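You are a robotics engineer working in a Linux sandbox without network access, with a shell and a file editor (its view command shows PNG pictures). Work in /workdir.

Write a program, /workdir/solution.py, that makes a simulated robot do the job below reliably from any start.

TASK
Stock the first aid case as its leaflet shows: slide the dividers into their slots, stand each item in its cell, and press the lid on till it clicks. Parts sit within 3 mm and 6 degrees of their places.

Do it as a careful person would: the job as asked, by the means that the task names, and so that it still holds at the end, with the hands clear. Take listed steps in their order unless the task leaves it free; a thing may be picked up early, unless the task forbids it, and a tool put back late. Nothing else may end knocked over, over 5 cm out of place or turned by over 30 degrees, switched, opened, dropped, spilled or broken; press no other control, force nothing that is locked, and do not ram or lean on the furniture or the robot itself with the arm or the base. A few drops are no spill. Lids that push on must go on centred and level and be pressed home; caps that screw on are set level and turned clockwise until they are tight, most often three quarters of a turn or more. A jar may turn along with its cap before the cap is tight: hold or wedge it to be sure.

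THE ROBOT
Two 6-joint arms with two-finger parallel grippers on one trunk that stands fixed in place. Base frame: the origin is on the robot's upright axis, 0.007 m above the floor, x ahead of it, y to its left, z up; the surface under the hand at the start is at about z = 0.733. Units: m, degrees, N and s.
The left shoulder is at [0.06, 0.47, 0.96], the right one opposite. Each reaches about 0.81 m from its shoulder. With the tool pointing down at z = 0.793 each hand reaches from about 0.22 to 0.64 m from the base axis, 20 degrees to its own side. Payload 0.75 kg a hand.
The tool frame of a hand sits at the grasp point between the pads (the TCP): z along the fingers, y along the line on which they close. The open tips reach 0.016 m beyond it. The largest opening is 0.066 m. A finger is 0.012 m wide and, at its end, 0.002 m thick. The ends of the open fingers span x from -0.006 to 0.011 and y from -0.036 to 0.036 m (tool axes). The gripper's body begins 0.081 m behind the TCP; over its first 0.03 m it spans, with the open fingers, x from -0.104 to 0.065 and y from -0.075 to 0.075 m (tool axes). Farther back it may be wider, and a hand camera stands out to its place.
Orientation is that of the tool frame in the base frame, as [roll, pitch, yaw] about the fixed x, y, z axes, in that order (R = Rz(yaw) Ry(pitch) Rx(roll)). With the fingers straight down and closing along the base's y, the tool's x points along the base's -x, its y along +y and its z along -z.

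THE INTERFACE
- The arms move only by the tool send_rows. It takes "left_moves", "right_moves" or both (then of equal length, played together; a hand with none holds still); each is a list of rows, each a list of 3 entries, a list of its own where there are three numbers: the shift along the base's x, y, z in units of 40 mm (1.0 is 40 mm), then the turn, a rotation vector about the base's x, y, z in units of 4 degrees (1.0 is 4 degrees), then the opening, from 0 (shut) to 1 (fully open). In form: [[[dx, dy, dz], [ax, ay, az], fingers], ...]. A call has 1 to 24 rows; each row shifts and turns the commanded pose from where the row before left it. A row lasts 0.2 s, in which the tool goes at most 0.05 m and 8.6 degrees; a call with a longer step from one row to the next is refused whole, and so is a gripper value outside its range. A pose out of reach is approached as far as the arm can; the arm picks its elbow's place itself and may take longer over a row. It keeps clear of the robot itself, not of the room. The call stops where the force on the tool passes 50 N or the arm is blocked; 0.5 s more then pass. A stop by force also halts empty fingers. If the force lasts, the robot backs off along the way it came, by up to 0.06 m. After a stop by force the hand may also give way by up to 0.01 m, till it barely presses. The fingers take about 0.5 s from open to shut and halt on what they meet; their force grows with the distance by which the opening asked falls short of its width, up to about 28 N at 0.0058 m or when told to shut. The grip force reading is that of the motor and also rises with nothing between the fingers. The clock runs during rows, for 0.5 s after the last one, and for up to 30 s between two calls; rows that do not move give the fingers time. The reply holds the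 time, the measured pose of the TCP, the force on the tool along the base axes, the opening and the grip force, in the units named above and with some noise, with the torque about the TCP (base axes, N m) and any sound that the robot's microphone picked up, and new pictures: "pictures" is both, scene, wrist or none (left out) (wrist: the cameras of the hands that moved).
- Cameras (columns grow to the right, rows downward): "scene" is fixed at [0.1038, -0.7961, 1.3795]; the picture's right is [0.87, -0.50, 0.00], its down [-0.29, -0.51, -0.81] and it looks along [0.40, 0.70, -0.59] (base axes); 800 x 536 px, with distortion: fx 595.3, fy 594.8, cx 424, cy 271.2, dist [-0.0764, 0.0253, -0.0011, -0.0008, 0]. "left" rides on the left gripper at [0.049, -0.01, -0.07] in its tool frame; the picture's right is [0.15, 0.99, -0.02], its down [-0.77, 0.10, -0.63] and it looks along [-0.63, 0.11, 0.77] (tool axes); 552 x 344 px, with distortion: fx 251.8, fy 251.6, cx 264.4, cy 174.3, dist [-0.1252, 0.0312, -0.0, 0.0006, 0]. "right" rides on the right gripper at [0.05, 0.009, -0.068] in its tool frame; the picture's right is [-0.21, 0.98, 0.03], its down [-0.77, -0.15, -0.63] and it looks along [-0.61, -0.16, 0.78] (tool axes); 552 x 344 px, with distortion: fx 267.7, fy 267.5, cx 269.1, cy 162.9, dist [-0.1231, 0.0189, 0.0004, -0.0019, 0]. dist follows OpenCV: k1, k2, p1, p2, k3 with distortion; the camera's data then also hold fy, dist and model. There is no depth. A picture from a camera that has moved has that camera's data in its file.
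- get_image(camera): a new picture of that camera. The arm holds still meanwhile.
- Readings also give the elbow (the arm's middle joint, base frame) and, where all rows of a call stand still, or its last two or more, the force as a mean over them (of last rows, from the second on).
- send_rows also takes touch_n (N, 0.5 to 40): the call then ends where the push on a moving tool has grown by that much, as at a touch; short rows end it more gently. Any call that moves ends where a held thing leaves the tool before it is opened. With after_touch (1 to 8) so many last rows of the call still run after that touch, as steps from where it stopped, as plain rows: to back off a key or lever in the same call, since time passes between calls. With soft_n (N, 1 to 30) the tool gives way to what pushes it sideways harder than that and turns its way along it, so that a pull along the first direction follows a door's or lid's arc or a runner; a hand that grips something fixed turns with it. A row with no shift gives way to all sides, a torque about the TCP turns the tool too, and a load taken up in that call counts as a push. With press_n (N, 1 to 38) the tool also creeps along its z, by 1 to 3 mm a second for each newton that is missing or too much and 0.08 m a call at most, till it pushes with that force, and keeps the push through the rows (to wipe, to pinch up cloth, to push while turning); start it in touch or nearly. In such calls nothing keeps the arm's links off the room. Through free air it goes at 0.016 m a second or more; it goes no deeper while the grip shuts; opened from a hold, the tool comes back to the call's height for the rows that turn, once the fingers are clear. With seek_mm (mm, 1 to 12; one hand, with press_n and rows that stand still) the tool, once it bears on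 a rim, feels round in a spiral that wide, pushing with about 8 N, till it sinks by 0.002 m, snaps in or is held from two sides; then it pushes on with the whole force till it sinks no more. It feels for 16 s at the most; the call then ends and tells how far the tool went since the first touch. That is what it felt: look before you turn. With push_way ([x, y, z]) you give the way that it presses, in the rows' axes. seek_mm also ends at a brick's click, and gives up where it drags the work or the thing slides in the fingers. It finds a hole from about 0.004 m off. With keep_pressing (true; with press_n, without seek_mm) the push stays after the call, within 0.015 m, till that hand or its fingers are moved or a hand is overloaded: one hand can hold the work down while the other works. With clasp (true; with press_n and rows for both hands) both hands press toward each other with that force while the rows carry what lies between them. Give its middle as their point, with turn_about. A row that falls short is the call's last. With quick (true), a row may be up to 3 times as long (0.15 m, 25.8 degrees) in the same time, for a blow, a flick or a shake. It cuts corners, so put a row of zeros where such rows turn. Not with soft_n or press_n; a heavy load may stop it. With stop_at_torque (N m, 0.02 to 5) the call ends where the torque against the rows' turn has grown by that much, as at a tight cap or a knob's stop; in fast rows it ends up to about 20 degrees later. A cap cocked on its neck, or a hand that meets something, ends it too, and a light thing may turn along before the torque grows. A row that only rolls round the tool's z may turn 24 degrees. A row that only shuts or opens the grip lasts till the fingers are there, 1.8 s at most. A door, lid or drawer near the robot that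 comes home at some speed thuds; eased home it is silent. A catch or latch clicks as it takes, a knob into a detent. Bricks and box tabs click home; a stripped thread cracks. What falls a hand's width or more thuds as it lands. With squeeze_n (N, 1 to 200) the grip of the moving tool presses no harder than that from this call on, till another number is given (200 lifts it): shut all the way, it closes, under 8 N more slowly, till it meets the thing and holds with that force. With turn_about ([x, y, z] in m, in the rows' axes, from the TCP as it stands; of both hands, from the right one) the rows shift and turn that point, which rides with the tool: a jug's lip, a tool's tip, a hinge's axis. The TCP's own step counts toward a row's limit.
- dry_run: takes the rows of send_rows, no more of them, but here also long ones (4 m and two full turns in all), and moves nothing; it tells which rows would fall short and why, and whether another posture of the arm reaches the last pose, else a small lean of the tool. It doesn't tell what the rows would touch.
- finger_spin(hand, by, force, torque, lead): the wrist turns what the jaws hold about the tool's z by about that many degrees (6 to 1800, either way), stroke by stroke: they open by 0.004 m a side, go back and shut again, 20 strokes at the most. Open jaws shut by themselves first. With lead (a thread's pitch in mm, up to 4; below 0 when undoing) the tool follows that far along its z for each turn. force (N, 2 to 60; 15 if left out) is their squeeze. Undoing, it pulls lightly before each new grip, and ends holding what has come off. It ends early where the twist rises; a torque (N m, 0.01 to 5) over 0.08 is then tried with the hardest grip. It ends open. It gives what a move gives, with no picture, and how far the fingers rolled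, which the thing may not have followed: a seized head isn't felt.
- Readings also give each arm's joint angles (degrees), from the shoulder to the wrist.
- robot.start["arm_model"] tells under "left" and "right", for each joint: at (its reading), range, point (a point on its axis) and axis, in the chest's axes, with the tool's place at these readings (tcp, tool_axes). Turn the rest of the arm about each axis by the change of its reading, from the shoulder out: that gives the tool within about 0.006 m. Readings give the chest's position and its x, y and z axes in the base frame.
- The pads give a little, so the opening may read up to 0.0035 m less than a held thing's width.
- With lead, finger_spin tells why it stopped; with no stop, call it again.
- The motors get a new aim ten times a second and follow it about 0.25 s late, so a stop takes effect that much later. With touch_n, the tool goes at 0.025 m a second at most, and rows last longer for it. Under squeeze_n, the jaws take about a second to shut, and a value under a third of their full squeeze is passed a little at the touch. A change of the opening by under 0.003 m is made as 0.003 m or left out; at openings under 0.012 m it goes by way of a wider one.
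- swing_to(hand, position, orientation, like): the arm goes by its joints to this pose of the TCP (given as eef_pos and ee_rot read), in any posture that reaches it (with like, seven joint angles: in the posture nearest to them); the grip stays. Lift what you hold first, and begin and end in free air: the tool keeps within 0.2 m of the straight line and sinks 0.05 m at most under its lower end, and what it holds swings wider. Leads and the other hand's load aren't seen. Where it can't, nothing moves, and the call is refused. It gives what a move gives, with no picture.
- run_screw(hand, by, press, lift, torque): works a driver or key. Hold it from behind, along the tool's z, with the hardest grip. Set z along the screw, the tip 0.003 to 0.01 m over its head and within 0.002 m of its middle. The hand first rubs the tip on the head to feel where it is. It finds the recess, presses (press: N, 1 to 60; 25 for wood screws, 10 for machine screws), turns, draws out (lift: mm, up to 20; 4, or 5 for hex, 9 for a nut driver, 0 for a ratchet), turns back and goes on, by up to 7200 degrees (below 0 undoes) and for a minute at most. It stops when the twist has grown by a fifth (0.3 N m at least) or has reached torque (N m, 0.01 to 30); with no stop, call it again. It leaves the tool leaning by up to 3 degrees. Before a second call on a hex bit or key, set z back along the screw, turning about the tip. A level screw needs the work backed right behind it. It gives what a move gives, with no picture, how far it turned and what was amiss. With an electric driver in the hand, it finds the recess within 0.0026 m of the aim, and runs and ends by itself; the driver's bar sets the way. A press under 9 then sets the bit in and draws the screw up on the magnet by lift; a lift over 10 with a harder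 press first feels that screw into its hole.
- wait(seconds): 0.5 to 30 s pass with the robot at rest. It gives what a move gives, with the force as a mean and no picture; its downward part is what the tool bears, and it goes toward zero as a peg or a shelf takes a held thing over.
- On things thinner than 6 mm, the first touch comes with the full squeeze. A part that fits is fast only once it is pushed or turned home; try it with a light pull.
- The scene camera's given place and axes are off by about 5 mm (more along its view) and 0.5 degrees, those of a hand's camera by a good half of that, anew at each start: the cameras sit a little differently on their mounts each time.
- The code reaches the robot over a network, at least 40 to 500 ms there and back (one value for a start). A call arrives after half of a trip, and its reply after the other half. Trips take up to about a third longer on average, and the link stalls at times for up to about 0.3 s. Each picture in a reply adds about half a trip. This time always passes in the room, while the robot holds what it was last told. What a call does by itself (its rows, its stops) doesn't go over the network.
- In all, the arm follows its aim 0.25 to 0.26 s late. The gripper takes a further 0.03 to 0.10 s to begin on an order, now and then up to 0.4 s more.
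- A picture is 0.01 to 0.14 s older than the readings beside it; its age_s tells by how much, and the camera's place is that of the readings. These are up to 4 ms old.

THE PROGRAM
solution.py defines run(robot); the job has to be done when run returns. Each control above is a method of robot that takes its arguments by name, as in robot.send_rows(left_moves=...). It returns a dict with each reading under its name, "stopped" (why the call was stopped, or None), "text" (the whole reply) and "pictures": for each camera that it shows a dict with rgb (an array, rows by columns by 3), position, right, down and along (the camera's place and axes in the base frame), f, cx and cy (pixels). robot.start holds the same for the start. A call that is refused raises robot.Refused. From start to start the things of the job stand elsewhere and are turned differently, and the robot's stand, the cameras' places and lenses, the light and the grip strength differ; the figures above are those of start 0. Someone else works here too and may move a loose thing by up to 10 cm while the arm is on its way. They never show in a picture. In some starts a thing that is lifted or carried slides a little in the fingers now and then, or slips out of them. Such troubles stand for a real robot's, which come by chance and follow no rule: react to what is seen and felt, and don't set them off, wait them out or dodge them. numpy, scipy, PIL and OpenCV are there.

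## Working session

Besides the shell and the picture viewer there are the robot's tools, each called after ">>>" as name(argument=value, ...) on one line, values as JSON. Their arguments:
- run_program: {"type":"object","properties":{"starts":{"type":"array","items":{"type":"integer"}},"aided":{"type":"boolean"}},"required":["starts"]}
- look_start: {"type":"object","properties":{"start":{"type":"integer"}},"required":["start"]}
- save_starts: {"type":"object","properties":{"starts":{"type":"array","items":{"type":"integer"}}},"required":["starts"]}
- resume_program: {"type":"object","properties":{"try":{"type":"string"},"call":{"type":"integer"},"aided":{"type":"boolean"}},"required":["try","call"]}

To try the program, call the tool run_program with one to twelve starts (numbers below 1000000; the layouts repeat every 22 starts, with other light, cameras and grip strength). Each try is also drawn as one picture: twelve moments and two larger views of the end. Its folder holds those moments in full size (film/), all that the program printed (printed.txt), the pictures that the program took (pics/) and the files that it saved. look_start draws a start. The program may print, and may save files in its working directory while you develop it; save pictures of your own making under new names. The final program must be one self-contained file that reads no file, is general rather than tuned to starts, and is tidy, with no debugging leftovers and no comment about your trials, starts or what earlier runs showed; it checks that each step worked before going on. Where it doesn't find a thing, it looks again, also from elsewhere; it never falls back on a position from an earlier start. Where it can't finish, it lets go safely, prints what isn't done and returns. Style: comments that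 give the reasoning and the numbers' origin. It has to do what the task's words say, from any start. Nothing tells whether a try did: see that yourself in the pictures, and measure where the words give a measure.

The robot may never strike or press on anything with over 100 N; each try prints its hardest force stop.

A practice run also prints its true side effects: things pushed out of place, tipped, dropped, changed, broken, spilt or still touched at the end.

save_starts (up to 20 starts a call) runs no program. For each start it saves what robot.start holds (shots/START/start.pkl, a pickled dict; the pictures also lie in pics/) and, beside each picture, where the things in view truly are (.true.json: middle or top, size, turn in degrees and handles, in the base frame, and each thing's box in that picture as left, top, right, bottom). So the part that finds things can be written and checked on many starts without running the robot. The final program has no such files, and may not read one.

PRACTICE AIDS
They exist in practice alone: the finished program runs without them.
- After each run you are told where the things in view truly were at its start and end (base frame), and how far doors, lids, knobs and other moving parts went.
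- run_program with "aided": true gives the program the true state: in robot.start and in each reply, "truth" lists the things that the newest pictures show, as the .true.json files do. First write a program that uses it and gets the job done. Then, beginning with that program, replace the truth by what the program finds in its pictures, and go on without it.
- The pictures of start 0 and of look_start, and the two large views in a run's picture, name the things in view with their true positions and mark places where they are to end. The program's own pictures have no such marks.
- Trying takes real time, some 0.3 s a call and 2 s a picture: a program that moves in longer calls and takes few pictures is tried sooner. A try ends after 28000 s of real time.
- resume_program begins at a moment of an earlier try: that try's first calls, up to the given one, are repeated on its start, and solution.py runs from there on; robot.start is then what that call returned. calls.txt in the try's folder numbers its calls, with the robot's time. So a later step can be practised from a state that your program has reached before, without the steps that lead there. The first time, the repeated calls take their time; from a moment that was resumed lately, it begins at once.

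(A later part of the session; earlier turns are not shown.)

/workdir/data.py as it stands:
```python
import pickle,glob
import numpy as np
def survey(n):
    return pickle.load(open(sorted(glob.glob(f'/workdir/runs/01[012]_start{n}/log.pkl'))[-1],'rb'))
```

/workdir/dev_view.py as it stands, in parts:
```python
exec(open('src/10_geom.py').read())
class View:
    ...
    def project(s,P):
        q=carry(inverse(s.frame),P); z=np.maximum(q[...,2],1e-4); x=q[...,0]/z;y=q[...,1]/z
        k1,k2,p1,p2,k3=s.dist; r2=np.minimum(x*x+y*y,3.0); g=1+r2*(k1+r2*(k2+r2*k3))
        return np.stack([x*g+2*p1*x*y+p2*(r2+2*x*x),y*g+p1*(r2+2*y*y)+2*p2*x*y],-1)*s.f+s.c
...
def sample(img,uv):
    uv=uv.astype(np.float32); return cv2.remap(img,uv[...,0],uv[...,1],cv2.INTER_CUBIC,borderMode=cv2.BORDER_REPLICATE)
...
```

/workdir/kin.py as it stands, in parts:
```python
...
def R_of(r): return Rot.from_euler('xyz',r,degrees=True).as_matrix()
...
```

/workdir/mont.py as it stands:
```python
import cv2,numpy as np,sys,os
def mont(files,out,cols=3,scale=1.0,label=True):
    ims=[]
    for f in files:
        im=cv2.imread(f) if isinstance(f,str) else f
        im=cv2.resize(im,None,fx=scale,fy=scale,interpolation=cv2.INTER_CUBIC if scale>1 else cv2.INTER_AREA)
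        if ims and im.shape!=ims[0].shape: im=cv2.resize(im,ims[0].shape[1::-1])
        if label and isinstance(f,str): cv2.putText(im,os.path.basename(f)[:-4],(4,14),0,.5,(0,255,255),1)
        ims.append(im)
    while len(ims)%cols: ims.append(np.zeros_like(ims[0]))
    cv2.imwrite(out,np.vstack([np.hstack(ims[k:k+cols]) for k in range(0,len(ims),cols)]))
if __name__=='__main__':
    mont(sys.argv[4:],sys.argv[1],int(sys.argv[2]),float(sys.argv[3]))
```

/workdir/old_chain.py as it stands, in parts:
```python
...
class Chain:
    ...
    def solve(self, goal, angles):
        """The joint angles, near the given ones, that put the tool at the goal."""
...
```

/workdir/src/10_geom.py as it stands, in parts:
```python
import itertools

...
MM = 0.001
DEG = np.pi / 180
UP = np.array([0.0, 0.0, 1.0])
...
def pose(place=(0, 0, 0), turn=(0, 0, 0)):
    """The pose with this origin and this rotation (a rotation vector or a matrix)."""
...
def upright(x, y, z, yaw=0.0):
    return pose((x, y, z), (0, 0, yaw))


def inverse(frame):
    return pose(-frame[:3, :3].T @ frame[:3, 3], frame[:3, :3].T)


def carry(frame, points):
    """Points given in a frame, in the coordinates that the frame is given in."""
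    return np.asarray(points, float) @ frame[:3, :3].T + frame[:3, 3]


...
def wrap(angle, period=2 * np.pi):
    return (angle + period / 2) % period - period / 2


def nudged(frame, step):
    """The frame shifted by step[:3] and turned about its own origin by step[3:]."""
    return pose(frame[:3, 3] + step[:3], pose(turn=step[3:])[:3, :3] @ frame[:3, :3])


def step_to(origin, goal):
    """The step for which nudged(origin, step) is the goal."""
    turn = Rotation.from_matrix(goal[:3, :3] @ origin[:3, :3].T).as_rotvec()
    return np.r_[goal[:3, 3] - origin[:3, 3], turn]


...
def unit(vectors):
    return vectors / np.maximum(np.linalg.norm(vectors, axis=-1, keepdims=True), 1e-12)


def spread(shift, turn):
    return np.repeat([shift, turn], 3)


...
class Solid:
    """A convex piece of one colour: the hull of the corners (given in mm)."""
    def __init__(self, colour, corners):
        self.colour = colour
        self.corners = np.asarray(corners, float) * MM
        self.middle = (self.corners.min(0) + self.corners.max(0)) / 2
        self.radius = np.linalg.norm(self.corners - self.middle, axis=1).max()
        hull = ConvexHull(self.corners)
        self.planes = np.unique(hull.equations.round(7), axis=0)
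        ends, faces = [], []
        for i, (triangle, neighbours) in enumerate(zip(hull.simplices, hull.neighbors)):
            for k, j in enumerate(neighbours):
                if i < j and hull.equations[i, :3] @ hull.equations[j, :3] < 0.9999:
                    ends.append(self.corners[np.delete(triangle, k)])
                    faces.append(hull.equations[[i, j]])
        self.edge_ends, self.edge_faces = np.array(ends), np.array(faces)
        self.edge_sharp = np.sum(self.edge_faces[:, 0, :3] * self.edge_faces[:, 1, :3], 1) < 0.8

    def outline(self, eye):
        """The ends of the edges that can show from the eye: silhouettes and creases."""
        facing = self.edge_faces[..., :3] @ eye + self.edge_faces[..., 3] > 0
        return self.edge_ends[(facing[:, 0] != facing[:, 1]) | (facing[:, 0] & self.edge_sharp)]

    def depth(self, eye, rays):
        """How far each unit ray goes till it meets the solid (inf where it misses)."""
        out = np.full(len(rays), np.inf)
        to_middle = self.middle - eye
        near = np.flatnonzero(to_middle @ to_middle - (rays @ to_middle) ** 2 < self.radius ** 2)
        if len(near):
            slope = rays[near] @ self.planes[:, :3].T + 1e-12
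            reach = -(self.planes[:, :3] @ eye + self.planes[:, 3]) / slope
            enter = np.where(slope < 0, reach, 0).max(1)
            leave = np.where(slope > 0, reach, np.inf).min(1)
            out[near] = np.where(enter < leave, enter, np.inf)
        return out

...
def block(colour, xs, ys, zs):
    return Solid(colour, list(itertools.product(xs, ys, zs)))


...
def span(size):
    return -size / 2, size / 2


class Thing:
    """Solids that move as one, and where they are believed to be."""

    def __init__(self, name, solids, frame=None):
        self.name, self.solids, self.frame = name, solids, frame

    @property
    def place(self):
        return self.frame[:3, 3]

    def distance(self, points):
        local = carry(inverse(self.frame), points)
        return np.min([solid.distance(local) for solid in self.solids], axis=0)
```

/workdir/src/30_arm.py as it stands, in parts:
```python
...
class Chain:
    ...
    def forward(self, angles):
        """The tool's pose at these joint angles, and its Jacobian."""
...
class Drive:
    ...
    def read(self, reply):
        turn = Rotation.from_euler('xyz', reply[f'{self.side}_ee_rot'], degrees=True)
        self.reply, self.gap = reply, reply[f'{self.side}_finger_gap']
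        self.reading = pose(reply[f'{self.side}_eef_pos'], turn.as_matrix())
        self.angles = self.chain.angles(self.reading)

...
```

View /workdir/v/a.png

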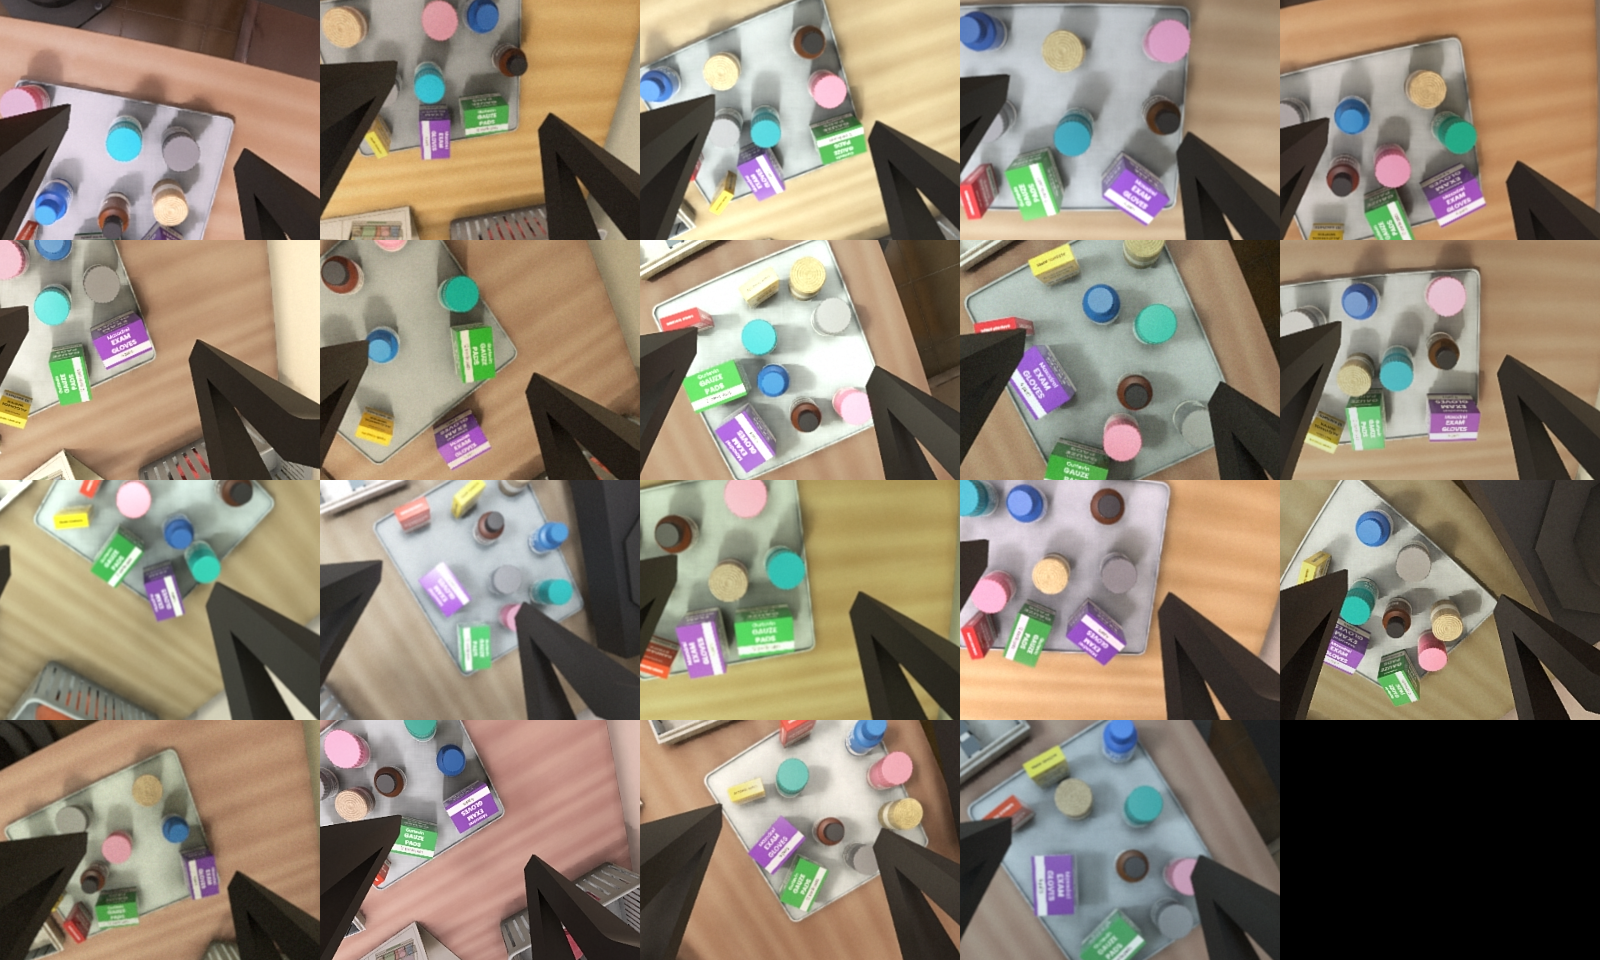

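```bash
cd /workdir
python3 - <<'E'
from data import *
from mont import mont
import cv2
ims=[]
for n,h in ((11,'left'),(18,'right')):
    st,log,tr=survey(n)
    L=np.array([l['r']['pictures'][h]['rgb'] for l in log if l['h']==h]).astype(float).mean(0)
    im=(255*(L/255)**.55)[...,::-1].astype(np.uint8); ims.append(im)
mont(ims,'v/a.png',1,2)
E
```

```text
(no output)
```

View /workdir/v/a.png

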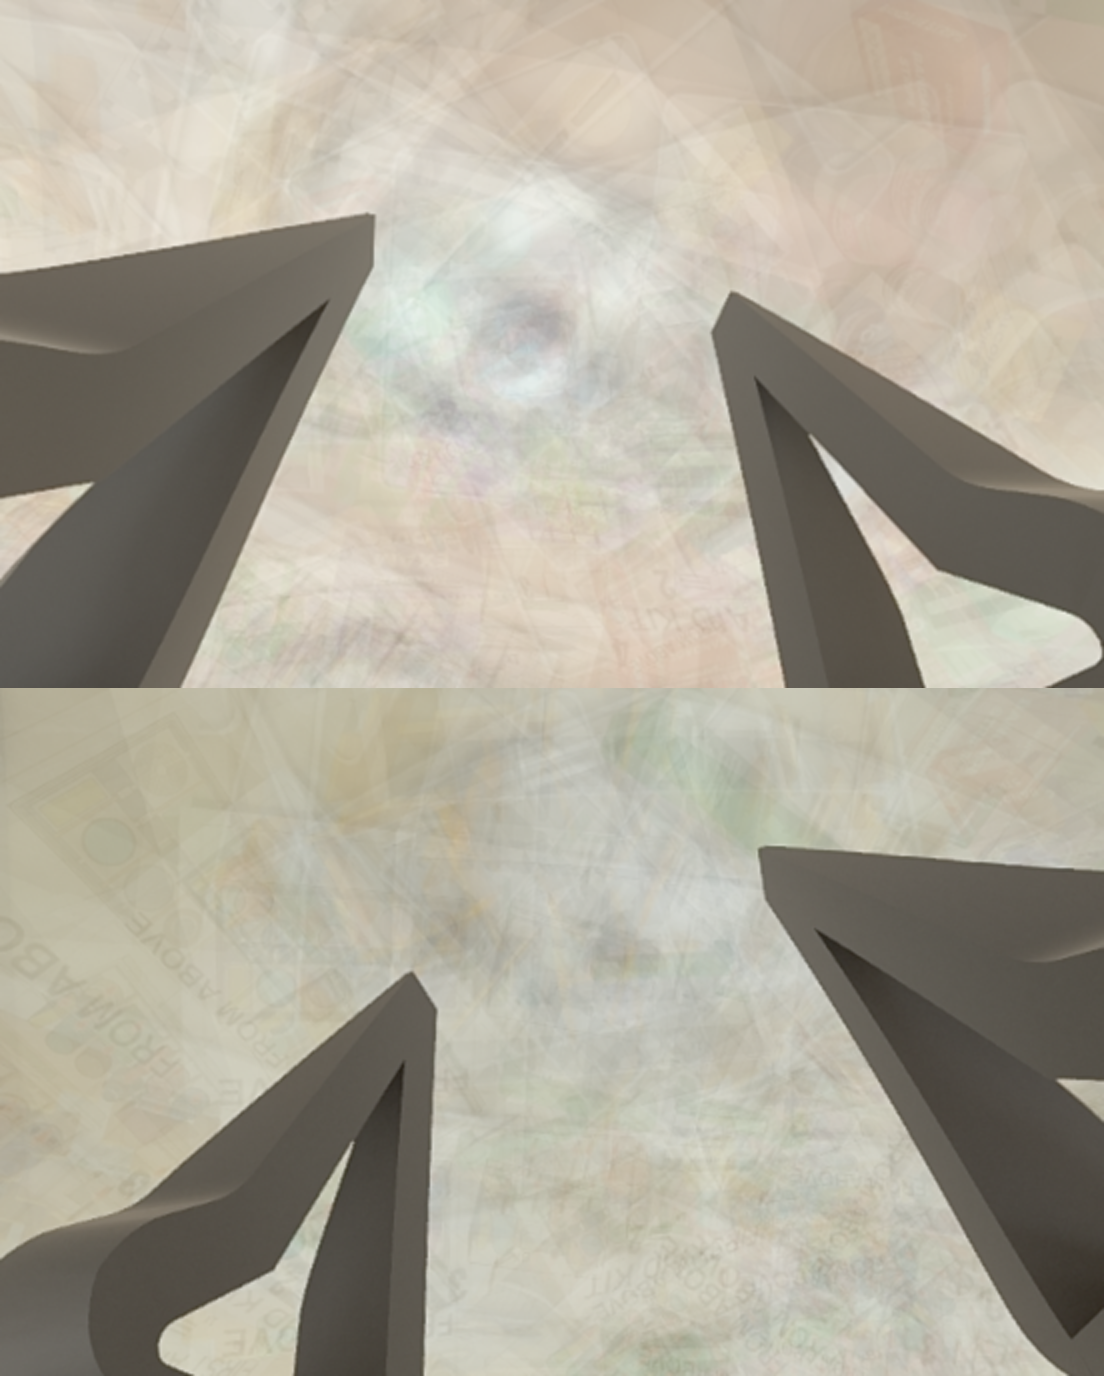

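```bash
cd /workdir && python3 - <<'E'
s=open('src/10_geom.py').read()
a=s.index("    def outline(self, eye):"); b=s.index("    def depth(")
s=s[:a]+s[b:]
s=s.replace("        self.edge_sharp = np.sum(self.edge_faces[:, 0, :3] * self.edge_faces[:, 1, :3], 1) < 0.8\n","")
a=s.index("class Thing:")
s=s[:a]+'''class Thing:
    """Solids that move as one, and where they are believed to be."""

    def __init__(self, name, solids, frame=None):
        self.name, self.solids, self.frame = name, solids, frame
        self.corners = np.concatenate([solid.corners for solid in solids])
        self.edge_ends = np.concatenate([solid.edge_ends for solid in solids])
        self.edge_faces = np.concatenate([solid.edge_faces for solid in solids])
        self.size = np.ptp(self.corners, axis=0)

    def at(self, frame):
        twin = copy.copy(self)
        twin.frame = frame
        return twin

    @property
    def place(self):
        return self.frame[:3, 3]

    @property
    def middle(self):
        return carry(self.frame, self.corners.min(0) + self.size / 2)

    def outline(self, eye):
        """The ends of the edges that can show from the eye: silhouettes and creases."""
        normals = self.edge_faces[..., :3]
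        facing = normals @ carry(inverse(self.frame), eye) + self.edge_faces[..., 3] > 0
        sharp = np.sum(normals[:, 0] * normals[:, 1], 1) < 0.6
        return carry(self.frame, self.edge_ends[(facing[:, 0] != facing[:, 1]) | (facing[:, 0] & sharp)])

    def distance(self, points):
        local = carry(inverse(self.frame), points)
        return np.min([solid.distance(local) for solid in self.solids], axis=0)


def cast(things, eye, rays):
    """How far each ray goes till it meets one of the things, and the colour there ('' for none)."""
    depths, colours = np.full(len(rays), np.inf), np.full(len(rays), '', 'U8')
    for thing in things:
        local_eye, local_rays = carry(inverse(thing.frame), eye), rays @ thing.frame[:3, :3]
        for solid in thing.solids:
            depth = solid.depth(local_eye, local_rays)
            nearer = depth < depths
            depths[nearer], colours[nearer] = depth[nearer], solid.colour
    return depths, colours
'''
s=s.replace("import itertools","import copy\nimport functools\nimport itertools")
open('src/10_geom.py','w').write(s)
E
cat > fitfinger.py <<'E'
exec(open('src/10_geom.py').read())
from data import *
from kin import R_of
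import dev_view as dv
np.set_printoptions(precision=2,suppress=True,linewidth=200)
import os
if not os.path.exists('fingers.pkl'):
    D=[]
    for n in range(1,23):
        st,log,tr=survey(n)
        for h in ('left','right'):
            L=[l for l in log if l['h']==h]; p=dict(L[-1]['r']['pictures'][h]); p['rgb']=np.array([l['r']['pictures'][h]['rgb'] for l in L]).astype(np.float32).mean(0)
            M=[inverse(pose(l['r'][h+'_eef_pos'],R_of(l['r'][h+'_ee_rot'])))@dv.View(l['r']['pictures'][h]).frame for l in L]
            D.append((n,h,p,nudged(M[0],np.mean([step_to(M[0],m) for m in M],0)),np.mean([l['r'][h+'_finger_gap'] for l in L]),np.std([step_to(M[0],m) for m in M],0)))
    pickle.dump(D,open('fingers.pkl','wb'))
D=pickle.load(open('fingers.pkl','rb'))
print('mount noise',np.mean([d[5] for d in D],0)/spread(MM,DEG),'gap',np.mean([d[4] for d in D]),np.std([d[4] for d in D]))
# lines: outer (P1,P2), tip (A,B), far (B2,F)
def lines(g):
    return np.array([[[g[0],g[1],14],[g[2],g[3],-30]],[[g[4],g[5],g[6]],[g[7],g[8],g[9]]],[[g[10],g[11],14],[g[12],g[13],-35]]])
g=np.array([12,2,22,18, 10.5,0,16,3.5,0,16, 2,0,-5,0.])
def pts(g):
    L=lines(g); t=np.linspace(.1,.9,12)[None,:,None]; P=(L[:,:1]*(1-t)+L[:,1:]*t).reshape(-1,3); T=np.repeat(L[:,1]-L[:,0],12,0)
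    return np.r_[(P+[0,33,0]),(P+[0,33,0])*[1,-1,1]]*MM,np.r_[T,T*[1,-1,1]]*MM
V=[dv.View(d[2],d[3]) for d in D]; X=np.zeros((len(D),6))
def geo(v,g):
    P,T=pts(g); uv=v.project(P); n=unit(v.project(P+T*.01)-uv)[:,::-1]*[1,-1]
    c=np.repeat(v.project(np.array([[8,34,0],[8,-34,0]])*MM),36,0); n*=np.sign(((uv-c)*n).sum(1))[:,None]; return P,uv,n
S=spread(MM,DEG)
for i,v in enumerate(V):
    P,uv,n=geo(v,g); im=cv2.GaussianBlur(v.rgb.mean(2),(0,0),2); G=np.array(list(itertools.product(*[np.arange(-10,10.1,1)]*3)))*MM
    u=v.project(P[None]-G[:,None]); sc=(dv.sample(im,u+3*n)-dv.sample(im,u-3*n)).mean(1); X[i,:3]=G[sc.argmax()]/MM
for R in (8,5,3,2):
    obs=[]
    for i,v in enumerate(V):
        v.frame=nudged(D[i][3],X[i]*S); P,uv,n=geo(v,g); s=np.arange(-R-2,R+2.01,.25); pr=dv.sample(v.rgb.mean(2),uv[:,None]+s[None,:,None]*n[:,None]); gr=ndimage.gaussian_filter1d(pr,3,axis=1,order=1,mode='nearest')
        w=np.maximum(gr-.5*gr.max(1,keepdims=True),0)+1e-9; off=(w*s).sum(1)/w.sum(1); ok=(uv>6).all(1)&(uv<[545,337]).all(1)&(gr.max(1)>1)
        obs.append((uv+off[:,None]*n,n,ok))
    def res(x):
        P=pts(x[:14])[0]; out=[]
        for i,v in enumerate(V):
            y=x[14+6*i:20+6*i]; v.frame=nudged(D[i][3],y*S); m,n,ok=obs[i]; out.append(np.r_[((v.project(P)-m)*n).sum(1)*ok/.3,y/[3,3,3,.3,.3,.3]])
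        return np.r_[np.concatenate(out),(x[[4,7]]-[10.5,3.5])*3]
    r=optimize.least_squares(res,np.r_[g,X.ravel()],loss='soft_l1',max_nfev=8); g=r.x[:14]; X=r.x[14:].reshape(-1,6)
    print(R,np.median(np.abs(r.fun))*.3,g)
print(lines(g)); print(X.mean(0),X.std(0),np.abs(X).max(0)); print(X[::2].mean(0),X[1::2].mean(0))
M=np.array([nudged(d[3],x*S)[:3,3] for d,x in zip(D,X)])/MM; M0=np.array([d[3][:3,3] for d in D])/MM
for k in (0,1): print('true mount',M[k::2].mean(0),M[k::2].std(0),'given',M0[k::2].mean(0),M0[k::2].std(0))
pickle.dump({(d[0],d[1]):nudged(d[3],x*S) for d,x in zip(D,X)},open('mounts.pkl','wb'))
E
export OMP_NUM_THREADS=1 OPENBLAS_NUM_THREADS=1; time python3 fitfinger.py
```

```text
mount noise [0.15 0.15 0.14 0.04 0.04 0.03] gap 0.06596363636363636 5.677270907636828e-05
8 0.20411350529873468 [12.65  1.46 22.38 17.77 10.51 -0.25 14.93  3.51 -0.34 14.82  0.94  0.33 -8.35  1.4 ]
5 0.10203233672704763 [ 13.     0.65  22.6   17.37  10.51  -0.33  14.76   3.52  -0.47  14.5    2.03  -0.09 -11.96   2.93]
3 0.0738933022071215 [ 12.94   0.55  22.44  17.63  10.51  -0.34  14.7    3.52  -0.5   14.41   2.9   -0.55 -13.06   3.45]
2 0.07083875210272957 [ 12.92   0.61  22.41  17.71  10.51  -0.36  14.64   3.52  -0.52  14.36   2.92  -0.56 -13.09   3.47]
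[[[ 12.92   0.61  14.  ]
  [ 22.41  17.71 -30.  ]]

 [[ 10.51  -0.36  14.64]
  [  3.52  -0.52  14.36]]

 [[  2.92  -0.56  14.  ]
  [-13.09   3.47 -35.  ]]]
[ 3.23 -0.61 -0.49 -0.06  0.05 -0.02] [2.2  1.85 2.44 0.27 0.16 0.15] [7.22 4.99 6.81 0.58 0.4  0.33]
[ 3.84 -0.05 -0.58  0.16  0.05 -0.06] [ 2.63 -1.17 -0.4  -0.28  0.05  0.03]
true mount [ 54.24 -12.33 -71.83] [2.97 3.58 3.19] given [ 50.4  -12.28 -71.25] [3.06 3.7  1.8 ]
true mount [ 55.05  13.93 -72.55] [3.11 3.68 2.99] given [ 52.41  15.1  -72.14] [3.34 3.63 1.65]
real	0m18.677s
user	0m17.527s
sys	0m0.488s
```

```bash
cd /workdir && export OMP_NUM_THREADS=1 OPENBLAS_NUM_THREADS=1; sed -i 's/^g=np.array.*/g=np.array([9.3,1.3,18.8,18.3, 8.8,0,16,-.6,0,16, -1.3,0.1,-17.3,4.])/; s/(x\[\[4,7\]\]-\[10.5,3.5\])\*3/(x[[4,7]]-[8.6,-.4])*3,(x[5]+x[8])*30/; s/max_nfev=8/max_nfev=15/' fitfinger.py; python3 fitfinger.py | tail -n 13; python3 - <<'E'
from data import *
from mont import mont
ims=[]
for n,h,tag,k in ((11,'left','case',0),(11,'left','case',3),(18,'right','case',1),(17,'left','case',2),(9,'right','case',2),(20,'right','case',0)):
    st,log,tr=survey(n)
    l=[l for l in log if l['tag']==tag and l['h']==h][k]; ims.append(l['r']['pictures'][h]['rgb'][...,::-1].copy())
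mont(ims,'v/a.png',2,1.4)
E
```

```text
2 0.06219796849006063 [  8.81   3.07  17.86  21.6    8.6    0.09  16.29  -0.4   -0.09  15.96  -2.01   0.14 -19.37   4.87]
[[[  8.81   3.07  14.  ]
  [ 17.86  21.6  -30.  ]]

 [[  8.6    0.09  16.29]
  [ -0.4   -0.09  15.96]]

 [[ -2.01   0.14  14.  ]
  [-19.37   4.87 -35.  ]]]
[-0.1  -0.68  0.14 -0.09 -0.   -0.06] [2.24 1.74 2.45 0.16 0.18 0.16] [6.14 4.61 7.46 0.52 0.48 0.38]
[ 0.47 -0.69  0.07 -0.12 -0.01 -0.06] [-0.68 -0.67  0.22 -0.06  0.   -0.05]
true mount [ 50.88 -12.97 -71.18] [3.13 3.72 3.22] given [ 50.4  -12.28 -71.25] [3.06 3.7  1.8 ]
true mount [ 51.74  14.43 -71.93] [3.27 3.68 2.99] given [ 52.41  15.1  -72.14] [3.34 3.63 1.65]
```

View /workdir/v/a.png

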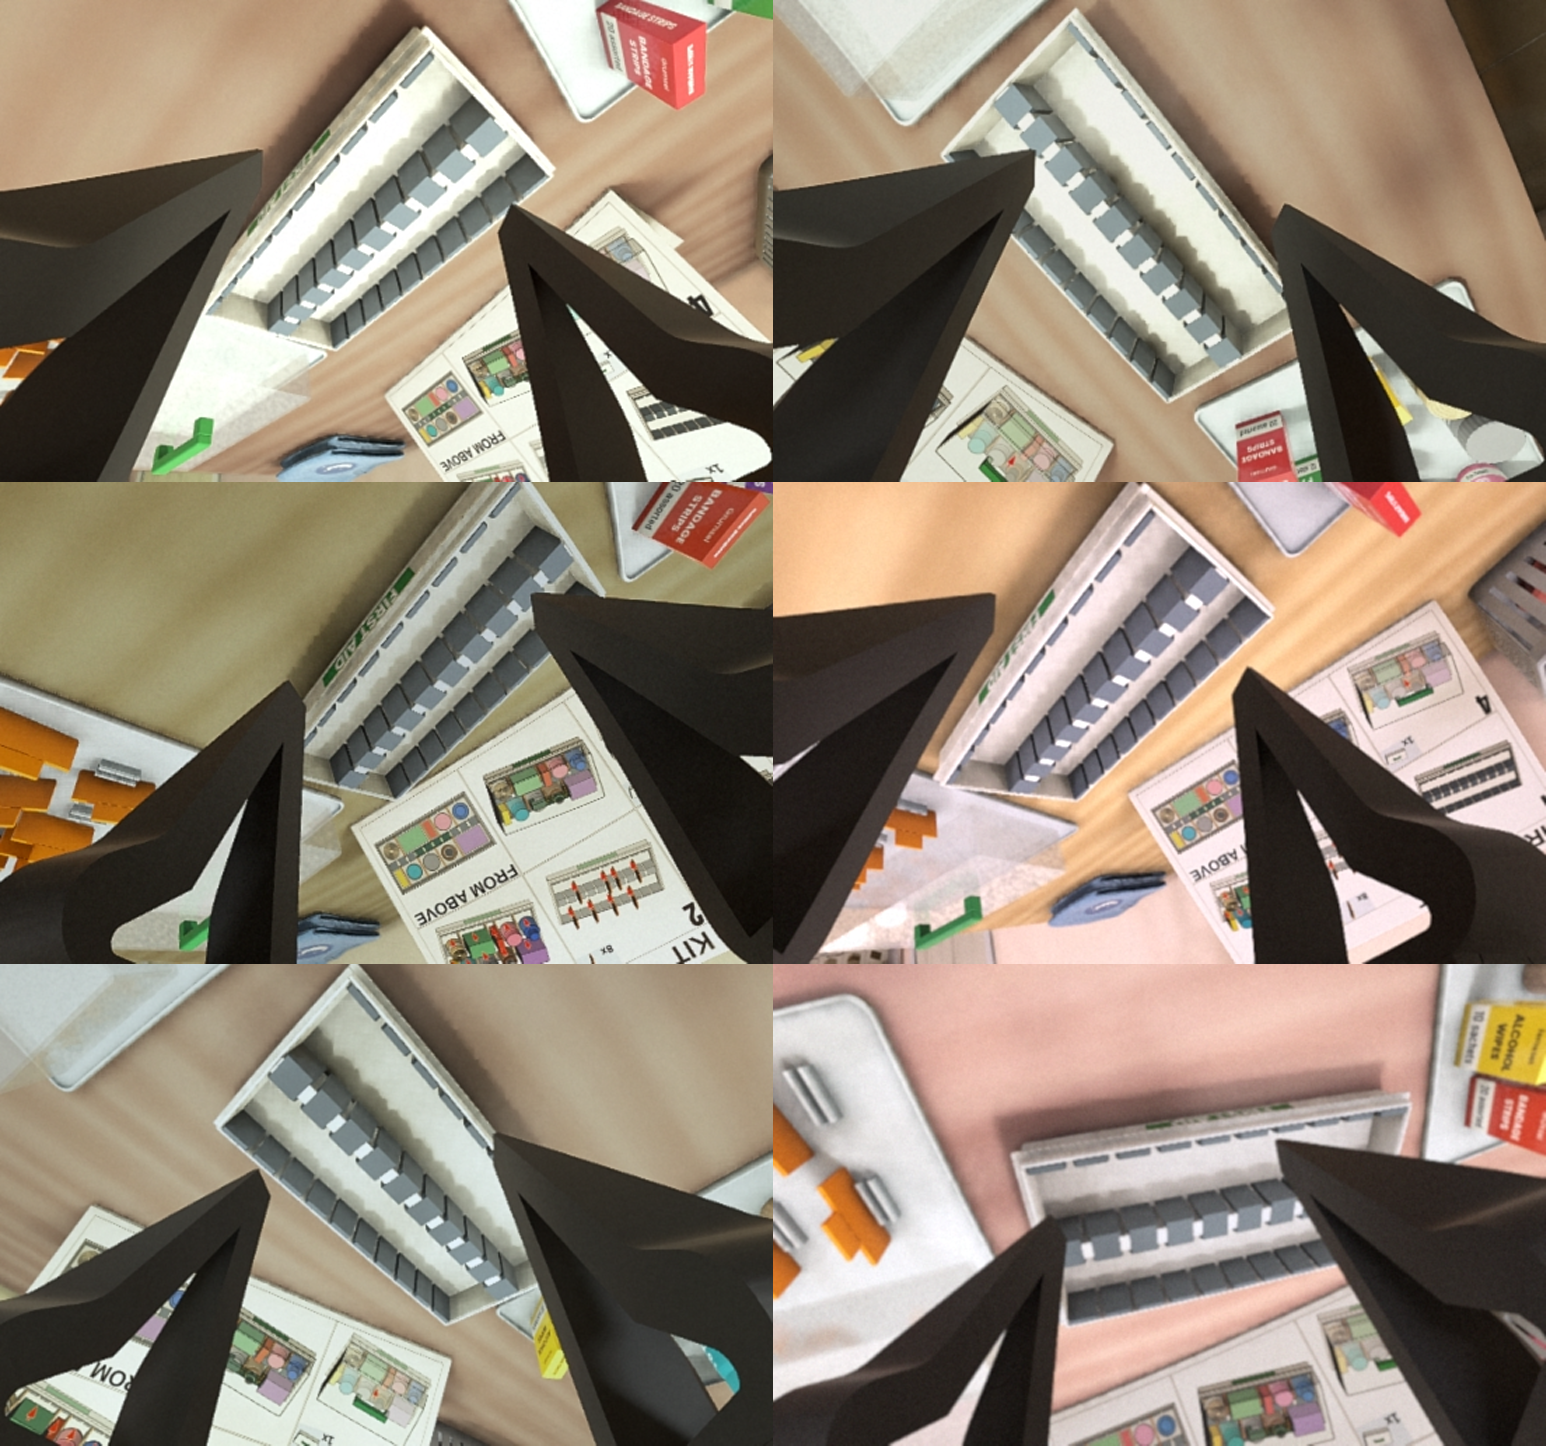

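```bash
cd /workdir && cat > src/15_models.py <<'E'


# ----------------------------------------------------------------------------
# The kit and the hand. Sizes are in mm, as measured on the parts with the hands' cameras.
# Each part's origin is in the middle of its foot.
# ----------------------------------------------------------------------------

PITCH, UNITS = 25, 10           # each row of the case is ten units long, with slots between them
ROW = 35.1                      # from the spine's middle to a row's
FLOOR, RIM = 6, 36              # heights in the case
FAR, NEAR = 1, -1               # the rows; the near one lies along the wall with the label


def make_case(length=250.4, width=128.4, rib=4.4, spine=12, spine_rib=20, flange=(23, 26), floor=FLOOR):
    """x runs to the right and y away from the label; grey ribs with chamfers form the slots."""
    solids = [block('white', span(length), span(width), (0, floor))]
    for k in range(UNITS):
        left, right = (k - UNITS / 2) * PITCH + np.array([1.9, PITCH - 1.9])
        profile = [(x, z) for x in (left, right) for z in (floor, RIM - 3)]
        profile += [(left + 1.45, RIM), (right - 1.45, RIM)]
        for ys in (span(spine_rib), (width / 2 - rib, width / 2), (-width / 2, rib - width / 2)):
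            solids.append(Solid('rib', [(x, y, z) for y in ys for x, z in profile]))
        if k:
            solids.append(block('white', (left - 5.25, left + 1.45), span(spine), (floor, RIM)))
    for side in (-1, 1):
        for out, zs in ((np.array([0, 3]), (0, RIM)), (np.array([3, 7]), flange)):
            solids.append(block('white', span(length + 2 * out[1]), side * (width / 2 + out), zs))
            solids.append(block('white', side * (length / 2 + out), span(width + 2 * out[0]), zs))
    return Thing('case', solids)


@functools.lru_cache(maxsize=None)
def make_fingers(gap):
    """In the tool's frame. The fingers are wedges, and only their tips close on each other."""
    wedge = [(x, y, 16) for x in (-1.3, 8.4) for y in (0, 2.2)]
    wedge += [(x, y, -40) for x in (-21.1, 19.9) for y in (5.4, 25.8)]
    root = [(x, y, -40) for x in (-21.1, 21) for y in (5.4, 26)]
    root += [(x, y, z) for x in (-27, 29) for y in (6, 29) for z in (-47, -81)]
    return Thing('fingers', [Solid(colour, [(x, side * (gap / 2 + y), z) for x, y, z in corners])
                             for side in (-1, 1) for colour, corners in (('finger', wedge), ('hidden', root))])
E
cat > src/20_vision.py <<'E'


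# ----------------------------------------------------------------------------
# Seeing: known shapes are matched to the pictures' edges; colour only tells them apart
# ----------------------------------------------------------------------------

# Hue and its leeway (degrees), least and most saturation, with the case's white as neutral.
NEUTRAL = (0, 180, 0.0, 0.16)
COLOURS = {
    'white': NEUTRAL, 'rib': (0, 180, 0.0, 0.3), 'finger': (0, 180, 0.0, 1.0),
}
DARKNESS = {'finger': 2, 'rib': 1}      # darker than the background, and than white
GRID = 1.5 * MM                         # of the maps seen from above


def sample(image, pixels, method=cv2.INTER_LINEAR):
    """The image's values at a two-dimensional array of pixel positions."""
    return cv2.remap(image, pixels.astype(np.float32), None, method, borderMode=cv2.BORDER_REPLICATE)


def likeness(rgb, colour):
    """How well each pixel goes with the colour, from 0 to 1."""
    hue, saturation, _ = cv2.split(cv2.cvtColor(np.maximum(rgb, 0) + np.float32(6), cv2.COLOR_RGB2HSV))
    middle, leeway, least, most = COLOURS[colour]
    off_hue = np.maximum(np.abs(wrap(hue - middle, 360)) - leeway, 0) / 10
    off_saturation = np.maximum(np.maximum(least - saturation, saturation - most), 0) / 0.08
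    return np.exp(-off_hue ** 2 - off_saturation ** 2)


class View:
    """A picture from a hand's camera, and where that hand was."""

    def __init__(self, arm, picture):
        self.arm, self.angles, self.gap = arm, arm.angles, arm.gap
        self.raw = np.asarray(picture['rgb'])
        self.focal = np.array([picture['f'], picture['fy']])
        self.centre = np.array([picture['cx'], picture['cy']])
        self.distortion = np.array(picture['dist'], float)
        self.refresh()

    def refresh(self):
        """Takes up what is known by now of the arm and its camera."""
        self.rgb = (self.raw / self.arm.white).astype(np.float32)
        self.tool = self.arm.true_pose(self.angles)
        self.frame = self.tool @ self.arm.mount
        self.eye = self.frame[:3, 3]
        self.fingers = make_fingers(round(self.gap / MM)).at(self.tool)

    def project(self, points):
        local = carry(inverse(self.frame), points)
        x, y = np.moveaxis(local[..., :2] / np.maximum(local[..., 2:], 1e-4), -1, 0)
        k1, k2, p1, p2, k3 = self.distortion
        r2 = np.minimum(x * x + y * y, 3.0)     # the lens model holds only a little beyond the corners
        gain = 1 + r2 * (k1 + r2 * (k2 + r2 * k3)) + 2 * (p1 * np.clip(y, -2, 2) + p2 * np.clip(x, -2, 2))
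        return np.stack([x * gain + p2 * r2, y * gain + p1 * r2], -1) * self.focal + self.centre

    def rays(self, pixels):
        flat = cv2.undistortPointsIter(((pixels - self.centre) / self.focal).reshape(-1, 1, 2), np.eye(3),
                                       self.distortion, None, None, (3, 20, 1e-7))[:, 0]
        return unit(np.c_[flat, np.ones(len(flat))]) @ self.frame[:3, :3].T

    def holds(self, pixels, border=3):
        return np.all((pixels > border) & (pixels < np.array(self.raw.shape[1::-1]) - 1 - border), -1)

    @functools.cached_property
    def open_sight(self):
        """At a quarter of the picture's size: 1 where the fingers aren't in the way."""
        pixels = np.stack(np.meshgrid(*[np.arange(0.0, size, 4) for size in self.raw.shape[1::-1]]), -1)
        clear = np.isinf(cast([self.fingers], self.eye, self.rays(pixels))[0])
        return cv2.erode(clear.reshape(pixels.shape[:2]).astype(np.float32), np.ones((3, 3)))

    def rectified(self, points):
        """The picture drawn on a grid of points, and where it really shows them."""
        pixels = self.project(points)
        return sample(self.rgb, pixels), sample(self.open_sight, pixels / 4) * self.holds(pixels)


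class Outline:
    """Points on the edges of a thing that show in a view, some pixels apart."""

    def __init__(self, view, thing, others):
        self.view, self.count = view, 0
        ends = thing.outline(view.eye)
        lengths = np.linalg.norm(np.cross(*unit(ends - view.eye).swapaxes(0, 1)), axis=1) * view.focal[0]
        points, along = spaced(ends, lengths, np.clip(lengths.sum() / 300, 2, 6))
        pixels = view.project(points)
        inside = view.holds(pixels)
        if not inside.any():
            return
        points, along, pixels = points[inside], along[inside], pixels[inside]
        slopes = (view.project(points[:, None] + 1e-5 * np.eye(3)) - pixels[:, None]) / 1e-5
        normals = unit(np.einsum('nk,nkj->nj', along, slopes))[:, ::-1] * [1, -1]
        across = pixels + np.array([-1.5, -0.1, 0.1, 1.5])[:, None, None] * normals
        hiders = [] if thing.name == 'fingers' else [view.fingers, *others]
        depths, colours = (a.reshape(4, -1) for a in cast([thing], view.eye, view.rays(across)))
        hidden = cast(hiders, view.eye, view.rays(pixels + (across[::3] - pixels) * 2))[0].reshape(2, -1)
        distances = np.linalg.norm(points - view.eye, axis=1)
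        # An edge shows where the colour changes or the surface bends, unless another lies too near.
        bent = np.abs(depths[0] + depths[3] - 2 * distances) > 0.5 * distances / view.focal[0]
        keep = (depths[1:3].max(0) > distances - MM) & (depths[1:3].min(0) > distances - 3 * MM)
        keep &= (hidden.min(0) > distances) & (colours[0] == colours[1]) & (colours[2] == colours[3])
        keep &= (bent | (colours[0] != colours[3])) & np.all(colours != 'hidden', 0) & np.any(colours != '', 0)
        keep &= (colours[0] != colours[3]) | ~np.isin(colours[0], list(DARKNESS))
        self.count, self.pixels, self.normals = keep.sum(), pixels[keep], normals[keep]
        self.colours, self.points = colours[::3, keep], points[keep]
        shifts = np.einsum('nkj,nj->nk', slopes[keep], self.normals)
        self.terms = np.c_[shifts, np.cross(self.points - thing.place, shifts)]     # pixels per step

    def search(self, reach):
        """How far along each normal the picture shows such an edge, and whether it does at all."""
        offsets = np.arange(-reach - 1.5, reach + 1.6, 0.5)
        strips = sample(self.view.rgb, self.pixels[:, None] + offsets[:, None] * self.normals[:, None],
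                        cv2.INTER_CUBIC)
        change = ndimage.gaussian_filter1d(strips, 1.2, axis=1, order=1, mode='nearest')[:, 3:-3]
        contrast = np.linalg.norm(change, axis=2)
        fitting = np.ones_like(contrast)
        for before, after in set(zip(*self.colours)):
            rows = (self.colours[0] == before) & (self.colours[1] == after)
            for colour, other, part in ((before, after, slice(0, -6)), (after, before, slice(6, None))):
                like = likeness(strips[rows, part], colour or other)
                fitting[rows] *= 0.25 + (like if colour else 1 - like)
            fitting[rows] *= change[rows].sum(2) * (DARKNESS.get(before, 0) - DARKNESS.get(after, 0)) >= 0
        low, peak, high = contrast[:, :-2], contrast[:, 1:-1], contrast[:, 2:]
        offsets = offsets[4:-4] + 0.25 * (low - high) / np.minimum(low - 2 * peak + high, -1e-6)
        merit = np.where((peak >= high) & (peak > low) & (peak > 3),
                         np.sqrt(peak) * fitting[:, 1:-1] * np.exp(-np.minimum((offsets / reach) ** 2, 4) / 2), 0)
        found = merit.max(1) > 0
        return np.where(found, offsets[np.arange(self.count), merit.argmax(1)], 0), found


def spaced(ends, lengths, spacing):
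    """Evenly spaced points on line segments, and the segments' directions there."""
    totals = np.cumsum(lengths)
    marks = np.arange(spacing / 2, totals[-1], spacing)
    edge = np.searchsorted(totals, marks)
    along = ends[edge, 1] - ends[edge, 0]
    return ends[edge, 0] + along * ((totals[edge] - marks) / lengths[edge])[:, None], unit(along)


ON_TABLE = np.diag([10 * MM, 10 * MM, 1.5 * MM, 0, 0, 10 * DEG])
ANYHOW = np.diag(spread(20 * MM, 5 * DEG))


class Fit:
    """A thing moved till its edges lie on those in the views.

    The columns of `freedom` are the steps by which its pose may be off. `support` is the share of
    its outline that the pictures confirm, `covariance` how well that fixes its pose.
    """

    def __init__(self, thing, views, others=(), freedom=ON_TABLE, reaches=(5, 3, 2)):
        self.views, self.others, self.thing = views, others, thing.at(thing.frame)
        self.support, self.count, self.covariance = 0.0, 0, freedom @ freedom.T
        amounts = np.zeros(freedom.shape[1])
        for reach in reaches:
            outlines = [outline for view in views if (outline := Outline(view, self.thing, others)).count]
            if not outlines:
                self.support, self.count = 0.0, 0
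                return
            terms = np.concatenate([outline.terms for outline in outlines]) @ freedom
            offsets, found = map(np.concatenate, zip(*(outline.search(reach) for outline in outlines)))
            offsets = offsets + terms @ amounts
            # Neighbours err alike, so a view counts as 40 points at most, good to half a pixel.
            worth = found * min(1, 40 * len(outlines) / len(found)) / 0.5 ** 2
            for scale in np.array([0.6, 0.4, 0.3, 0.2, 0.2]) * reach:
                weights = worth / (1 + ((offsets - terms @ amounts) / scale) ** 2)
                normal = terms.T @ (terms * weights[:, None]) + np.eye(len(amounts))
                amounts = np.linalg.solve(normal, terms.T @ (weights * offsets))
            self.thing.frame = nudged(thing.frame, freedom @ amounts)
            self.count, self.covariance = len(found), freedom @ np.linalg.solve(normal, freedom.T)
            self.support = np.sum(found * np.exp(-((offsets - terms @ amounts) / 1.2) ** 2)) / (len(found) + 5)

    @functools.cached_property
    def colouring(self):
        """How well the pixels that the thing covers go with its colours."""
        total, count = 0.0, 1e-9
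        for view in self.views:
            for colour, rgb in covered(view, self.thing, self.others).items():
                total, count = total + likeness(rgb[None], colour).sum(), count + len(rgb)
        return total / count


def covered(view, thing, others=()):
    """For each of the thing's colours, samples of the picture where that colour should show."""
    corners = np.clip(view.project(carry(thing.frame, thing.corners)), 0, np.array(view.raw.shape[1::-1]) - 1)
    pixels = np.stack(np.meshgrid(*np.linspace(corners.min(0), corners.max(0), 36).T), -1)
    rays = view.rays(pixels)
    depths, colours = cast([thing], view.eye, rays)
    shown = (depths < cast([view.fingers, *others], view.eye, rays)[0]) & (colours != 'hidden')
    rgb = sample(view.rgb, pixels).reshape(-1, 3)
    return {colour: rgb[shown & (colours == colour)] for colour in set(colours[shown])}


class Scan:
    """Looks for shapes in a square of the table, in the views redrawn as from above.

    A thing's top edges fall on each other in all views when these are drawn at the edges' height.
    """

    def __init__(self, views, middle, half_width):
        self.views, self.levels = views, {}
        steps = np.arange(-half_width, half_width, GRID)
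        self.places = np.stack(np.meshgrid(middle[0] + steps, middle[1] + steps, indexing='ij'), -1)

    def level(self, height):
        """Each view at that height with its share in each cell, and the edges' mean orientation."""
        key = round(height / (2 * MM))
        if key not in self.levels:
            points = np.dstack([self.places, np.full(self.places.shape[:2], key * 2 * MM)])
            images, shown = zip(*(view.rectified(points) for view in self.views))
            shares = (np.array(shown) / (np.sum(shown, 0) + 0.4)).astype(np.float32)
            edges = 0
            for image, share in zip(images, shares):
                smooth = cv2.GaussianBlur(np.log(image + 25), (0, 0), 0.7)
                slope = cv2.Sobel(smooth, -1, 0, 1) + 1j * cv2.Sobel(smooth, -1, 1, 0)
                edges = edges + share * (slope ** 2).sum(2) / ((np.abs(slope) ** 2).sum(2) + 0.1)
            self.levels[key] = images, shares, cv2.GaussianBlur(np.dstack([edges.real, edges.imag]), (0, 0), 0.8)
        return self.levels[key]

    @staticmethod
    def summed(image, offsets, weights):
        """For each cell, the weighted sum of the image at these offsets (complex) from it."""
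        cells = np.round(np.array([offsets.real, offsets.imag]) / GRID).astype(int)
        half = np.abs(cells).max(1, keepdims=True)
        kernel = np.zeros(2 * half[:, 0] + 1, np.float32)
        np.add.at(kernel, tuple(cells + half), weights)
        return cv2.filter2D(image, -1, kernel, borderType=cv2.BORDER_CONSTANT)

    def candidates(self, thing, yaws, count):
        """The likeliest poses of the thing, which is given at its height over the base's origin."""
        eye = np.array([0, 0, 1000.0])
        ends = thing.outline(eye)
        rim, along = spaced(ends, np.linalg.norm(np.diff(ends[..., :2], axis=1)[:, 0], axis=1), GRID)
        beside = rim + np.array([-0.5, 0.5])[:, None, None] * MM * unit(np.cross(along, UP))
        depths, colours = (a.reshape(2, -1) for a in cast([thing], eye, unit(beside.reshape(-1, 3) - eye)))
        tops = np.maximum(eye[2] - depths, 0)
        shows = (colours[0] != colours[1]) | (np.abs(tops[0] - tops[1]) > 4 * MM)
        shows &= np.abs(tops.max(0) - rim[:, 2]) < MM
        rim, along = rim[shows], unit(along[shows, :2]) @ [1, 1j]
        layers = [(rim[part, :2] @ [1, 1j], along[part] ** 2 / len(rim), self.level(rim[part, 2].mean())[2])
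                  for part in by_height(rim, 8 * MM)]
        body = thing.inner_points
        fills = []
        for part in by_height(body, 12 * MM):
            images, shares, _ = self.level(body[part, 2].mean())
            like = sum(share * likeness(image, thing.colour) for image, share in zip(images, shares))
            fills.append((body[part, :2] @ [1, 1j], like))
        scores = []
        for turn in np.exp(1j * np.asarray(yaws)):
            edges = sum(self.summed(image[..., 0], points * turn, (weights * turn ** 2).real)
                        + self.summed(image[..., 1], points * turn, (weights * turn ** 2).imag)
                        for points, weights, image in layers)
            colour = sum(self.summed(like, points * turn, 1 / len(body)) for points, like in fills)
            scores.append(edges * (0.05 + colour))
        best, which = np.max(scores, 0), np.argmax(scores, 0)
        peaks = np.argwhere((best == ndimage.maximum_filter(best, 11)) & (best > 0))
        peaks = sorted(map(tuple, peaks), key=lambda cell: -best[cell])[:count]
        self.scores = [best[cell] for cell in peaks]
        return [thing.at(upright(*self.places[cell], 0, yaws[which[cell]]) @ thing.frame) for cell in peaks]


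def by_height(points, step):
    """Masks that sort the points into layers from the top down; scant layers are left out."""
    layers = ((points[:, 2].max() - points[:, 2]) // step).astype(int)
    return [layers == k for k in np.flatnonzero(np.bincount(layers) > 0.1 * len(points))]
E
python3 - <<'E'
s=open('/workdir/src/10_geom.py').read()
s=s.replace('''        self.size = np.ptp(self.corners, axis=0)
''','''        self.size = np.ptp(self.corners, axis=0)
        self.colour = solids[0].colour
''').replace('''    def outline(self, eye):''','''    @property
    def inner_points(self):
        """Points spread through the parts that have the thing's main colour."""
        points = self.corners.min(0) + self.size * np.random.default_rng(0).random((1500, 3))
        inside = [solid.distance(points) < 0 for solid in self.solids if solid.colour == self.colour]
        return carry(self.frame, points[np.any(inside, 0)])

    def outline(self, eye):''')
open('/workdir/src/10_geom.py','w').write(s)
E
cat > dev.py <<'E'
import glob,time,pickle,sys
for _f in sorted(glob.glob('/workdir/src/*.py')): exec(compile(open(_f).read(),_f,'exec'))
from data import survey
from mont import mont
np.set_printoptions(precision=2,suppress=True,linewidth=200)
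def draw(view,things,others=(),scale=1,col=(0,0,255)):
    im=cv2.resize(view.raw[...,::-1].copy(),None,fx=scale,fy=scale,interpolation=cv2.INTER_CUBIC)
    for t in things:
        o=Outline(view,t,[x for x in list(things)+list(others) if x is not t])
        if o.count:
            for u in o.pixels: cv2.circle(im,tuple(np.round((u+.5)*scale-.5).astype(int).tolist()),int(scale>2),col,-1)
    return im
def camframe(p): return pose(p['position'],Rotation.from_matrix(np.array([p['right'],p['down'],p['along']]).T).as_matrix())
E
cat > t_fing.py <<'E'
from dev import *
M=pickle.load(open('mounts.pkl','rb'))
class A(Drive):
    white=np.ones(3)
    def true_pose(s,a): return s.chain.forward(a)[0]
E=[]
for n in range(1,23):
    st,log,tr=survey(n)
    class R: start=st
    for h in ('left','right'):
        a=A(R,h); V=[]
        for l in [l for l in log if l['h']==h][:2]:
            a.read(l['r']); p=l['r']['pictures'][h]; a.mount=inverse(a.reading)@camframe(p); v=View(a,p); V.append(v)
            B=linalg.block_diag(v.tool[:3,:3],v.tool[:3,:3])
            t=time.time(); f=Fit(v.fingers,[v],(),np.diag(spread(3*MM,.2*DEG)),(24,24,12,6,3,2))
            m=inverse(f.thing.frame)@v.frame; tip=carry(m@inverse(M[n,h]),[0,0,.016])-[0,0,.016]
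            E.append(np.r_[tip/MM,step_to(M[n,h],m)[3:]/DEG,f.support])
            if f.support<.8 or np.abs(tip).max()>.001: print(n,h,E[-1])
print(np.mean(E,0),np.std(E,0),time.time()-t)
E
export OMP_NUM_THREADS=1 OPENBLAS_NUM_THREADS=1; python3 t_fing.py
```

```text
12 left [ 1.99 -2.5  -6.03  0.54  0.05 -0.5   0.6 ]
[ 0.09 -0.04 -0.32  0.05 -0.03  0.03  0.91] [0.21 0.27 0.62 0.1  0.08 0.09 0.04] 0.01639270782470703
```

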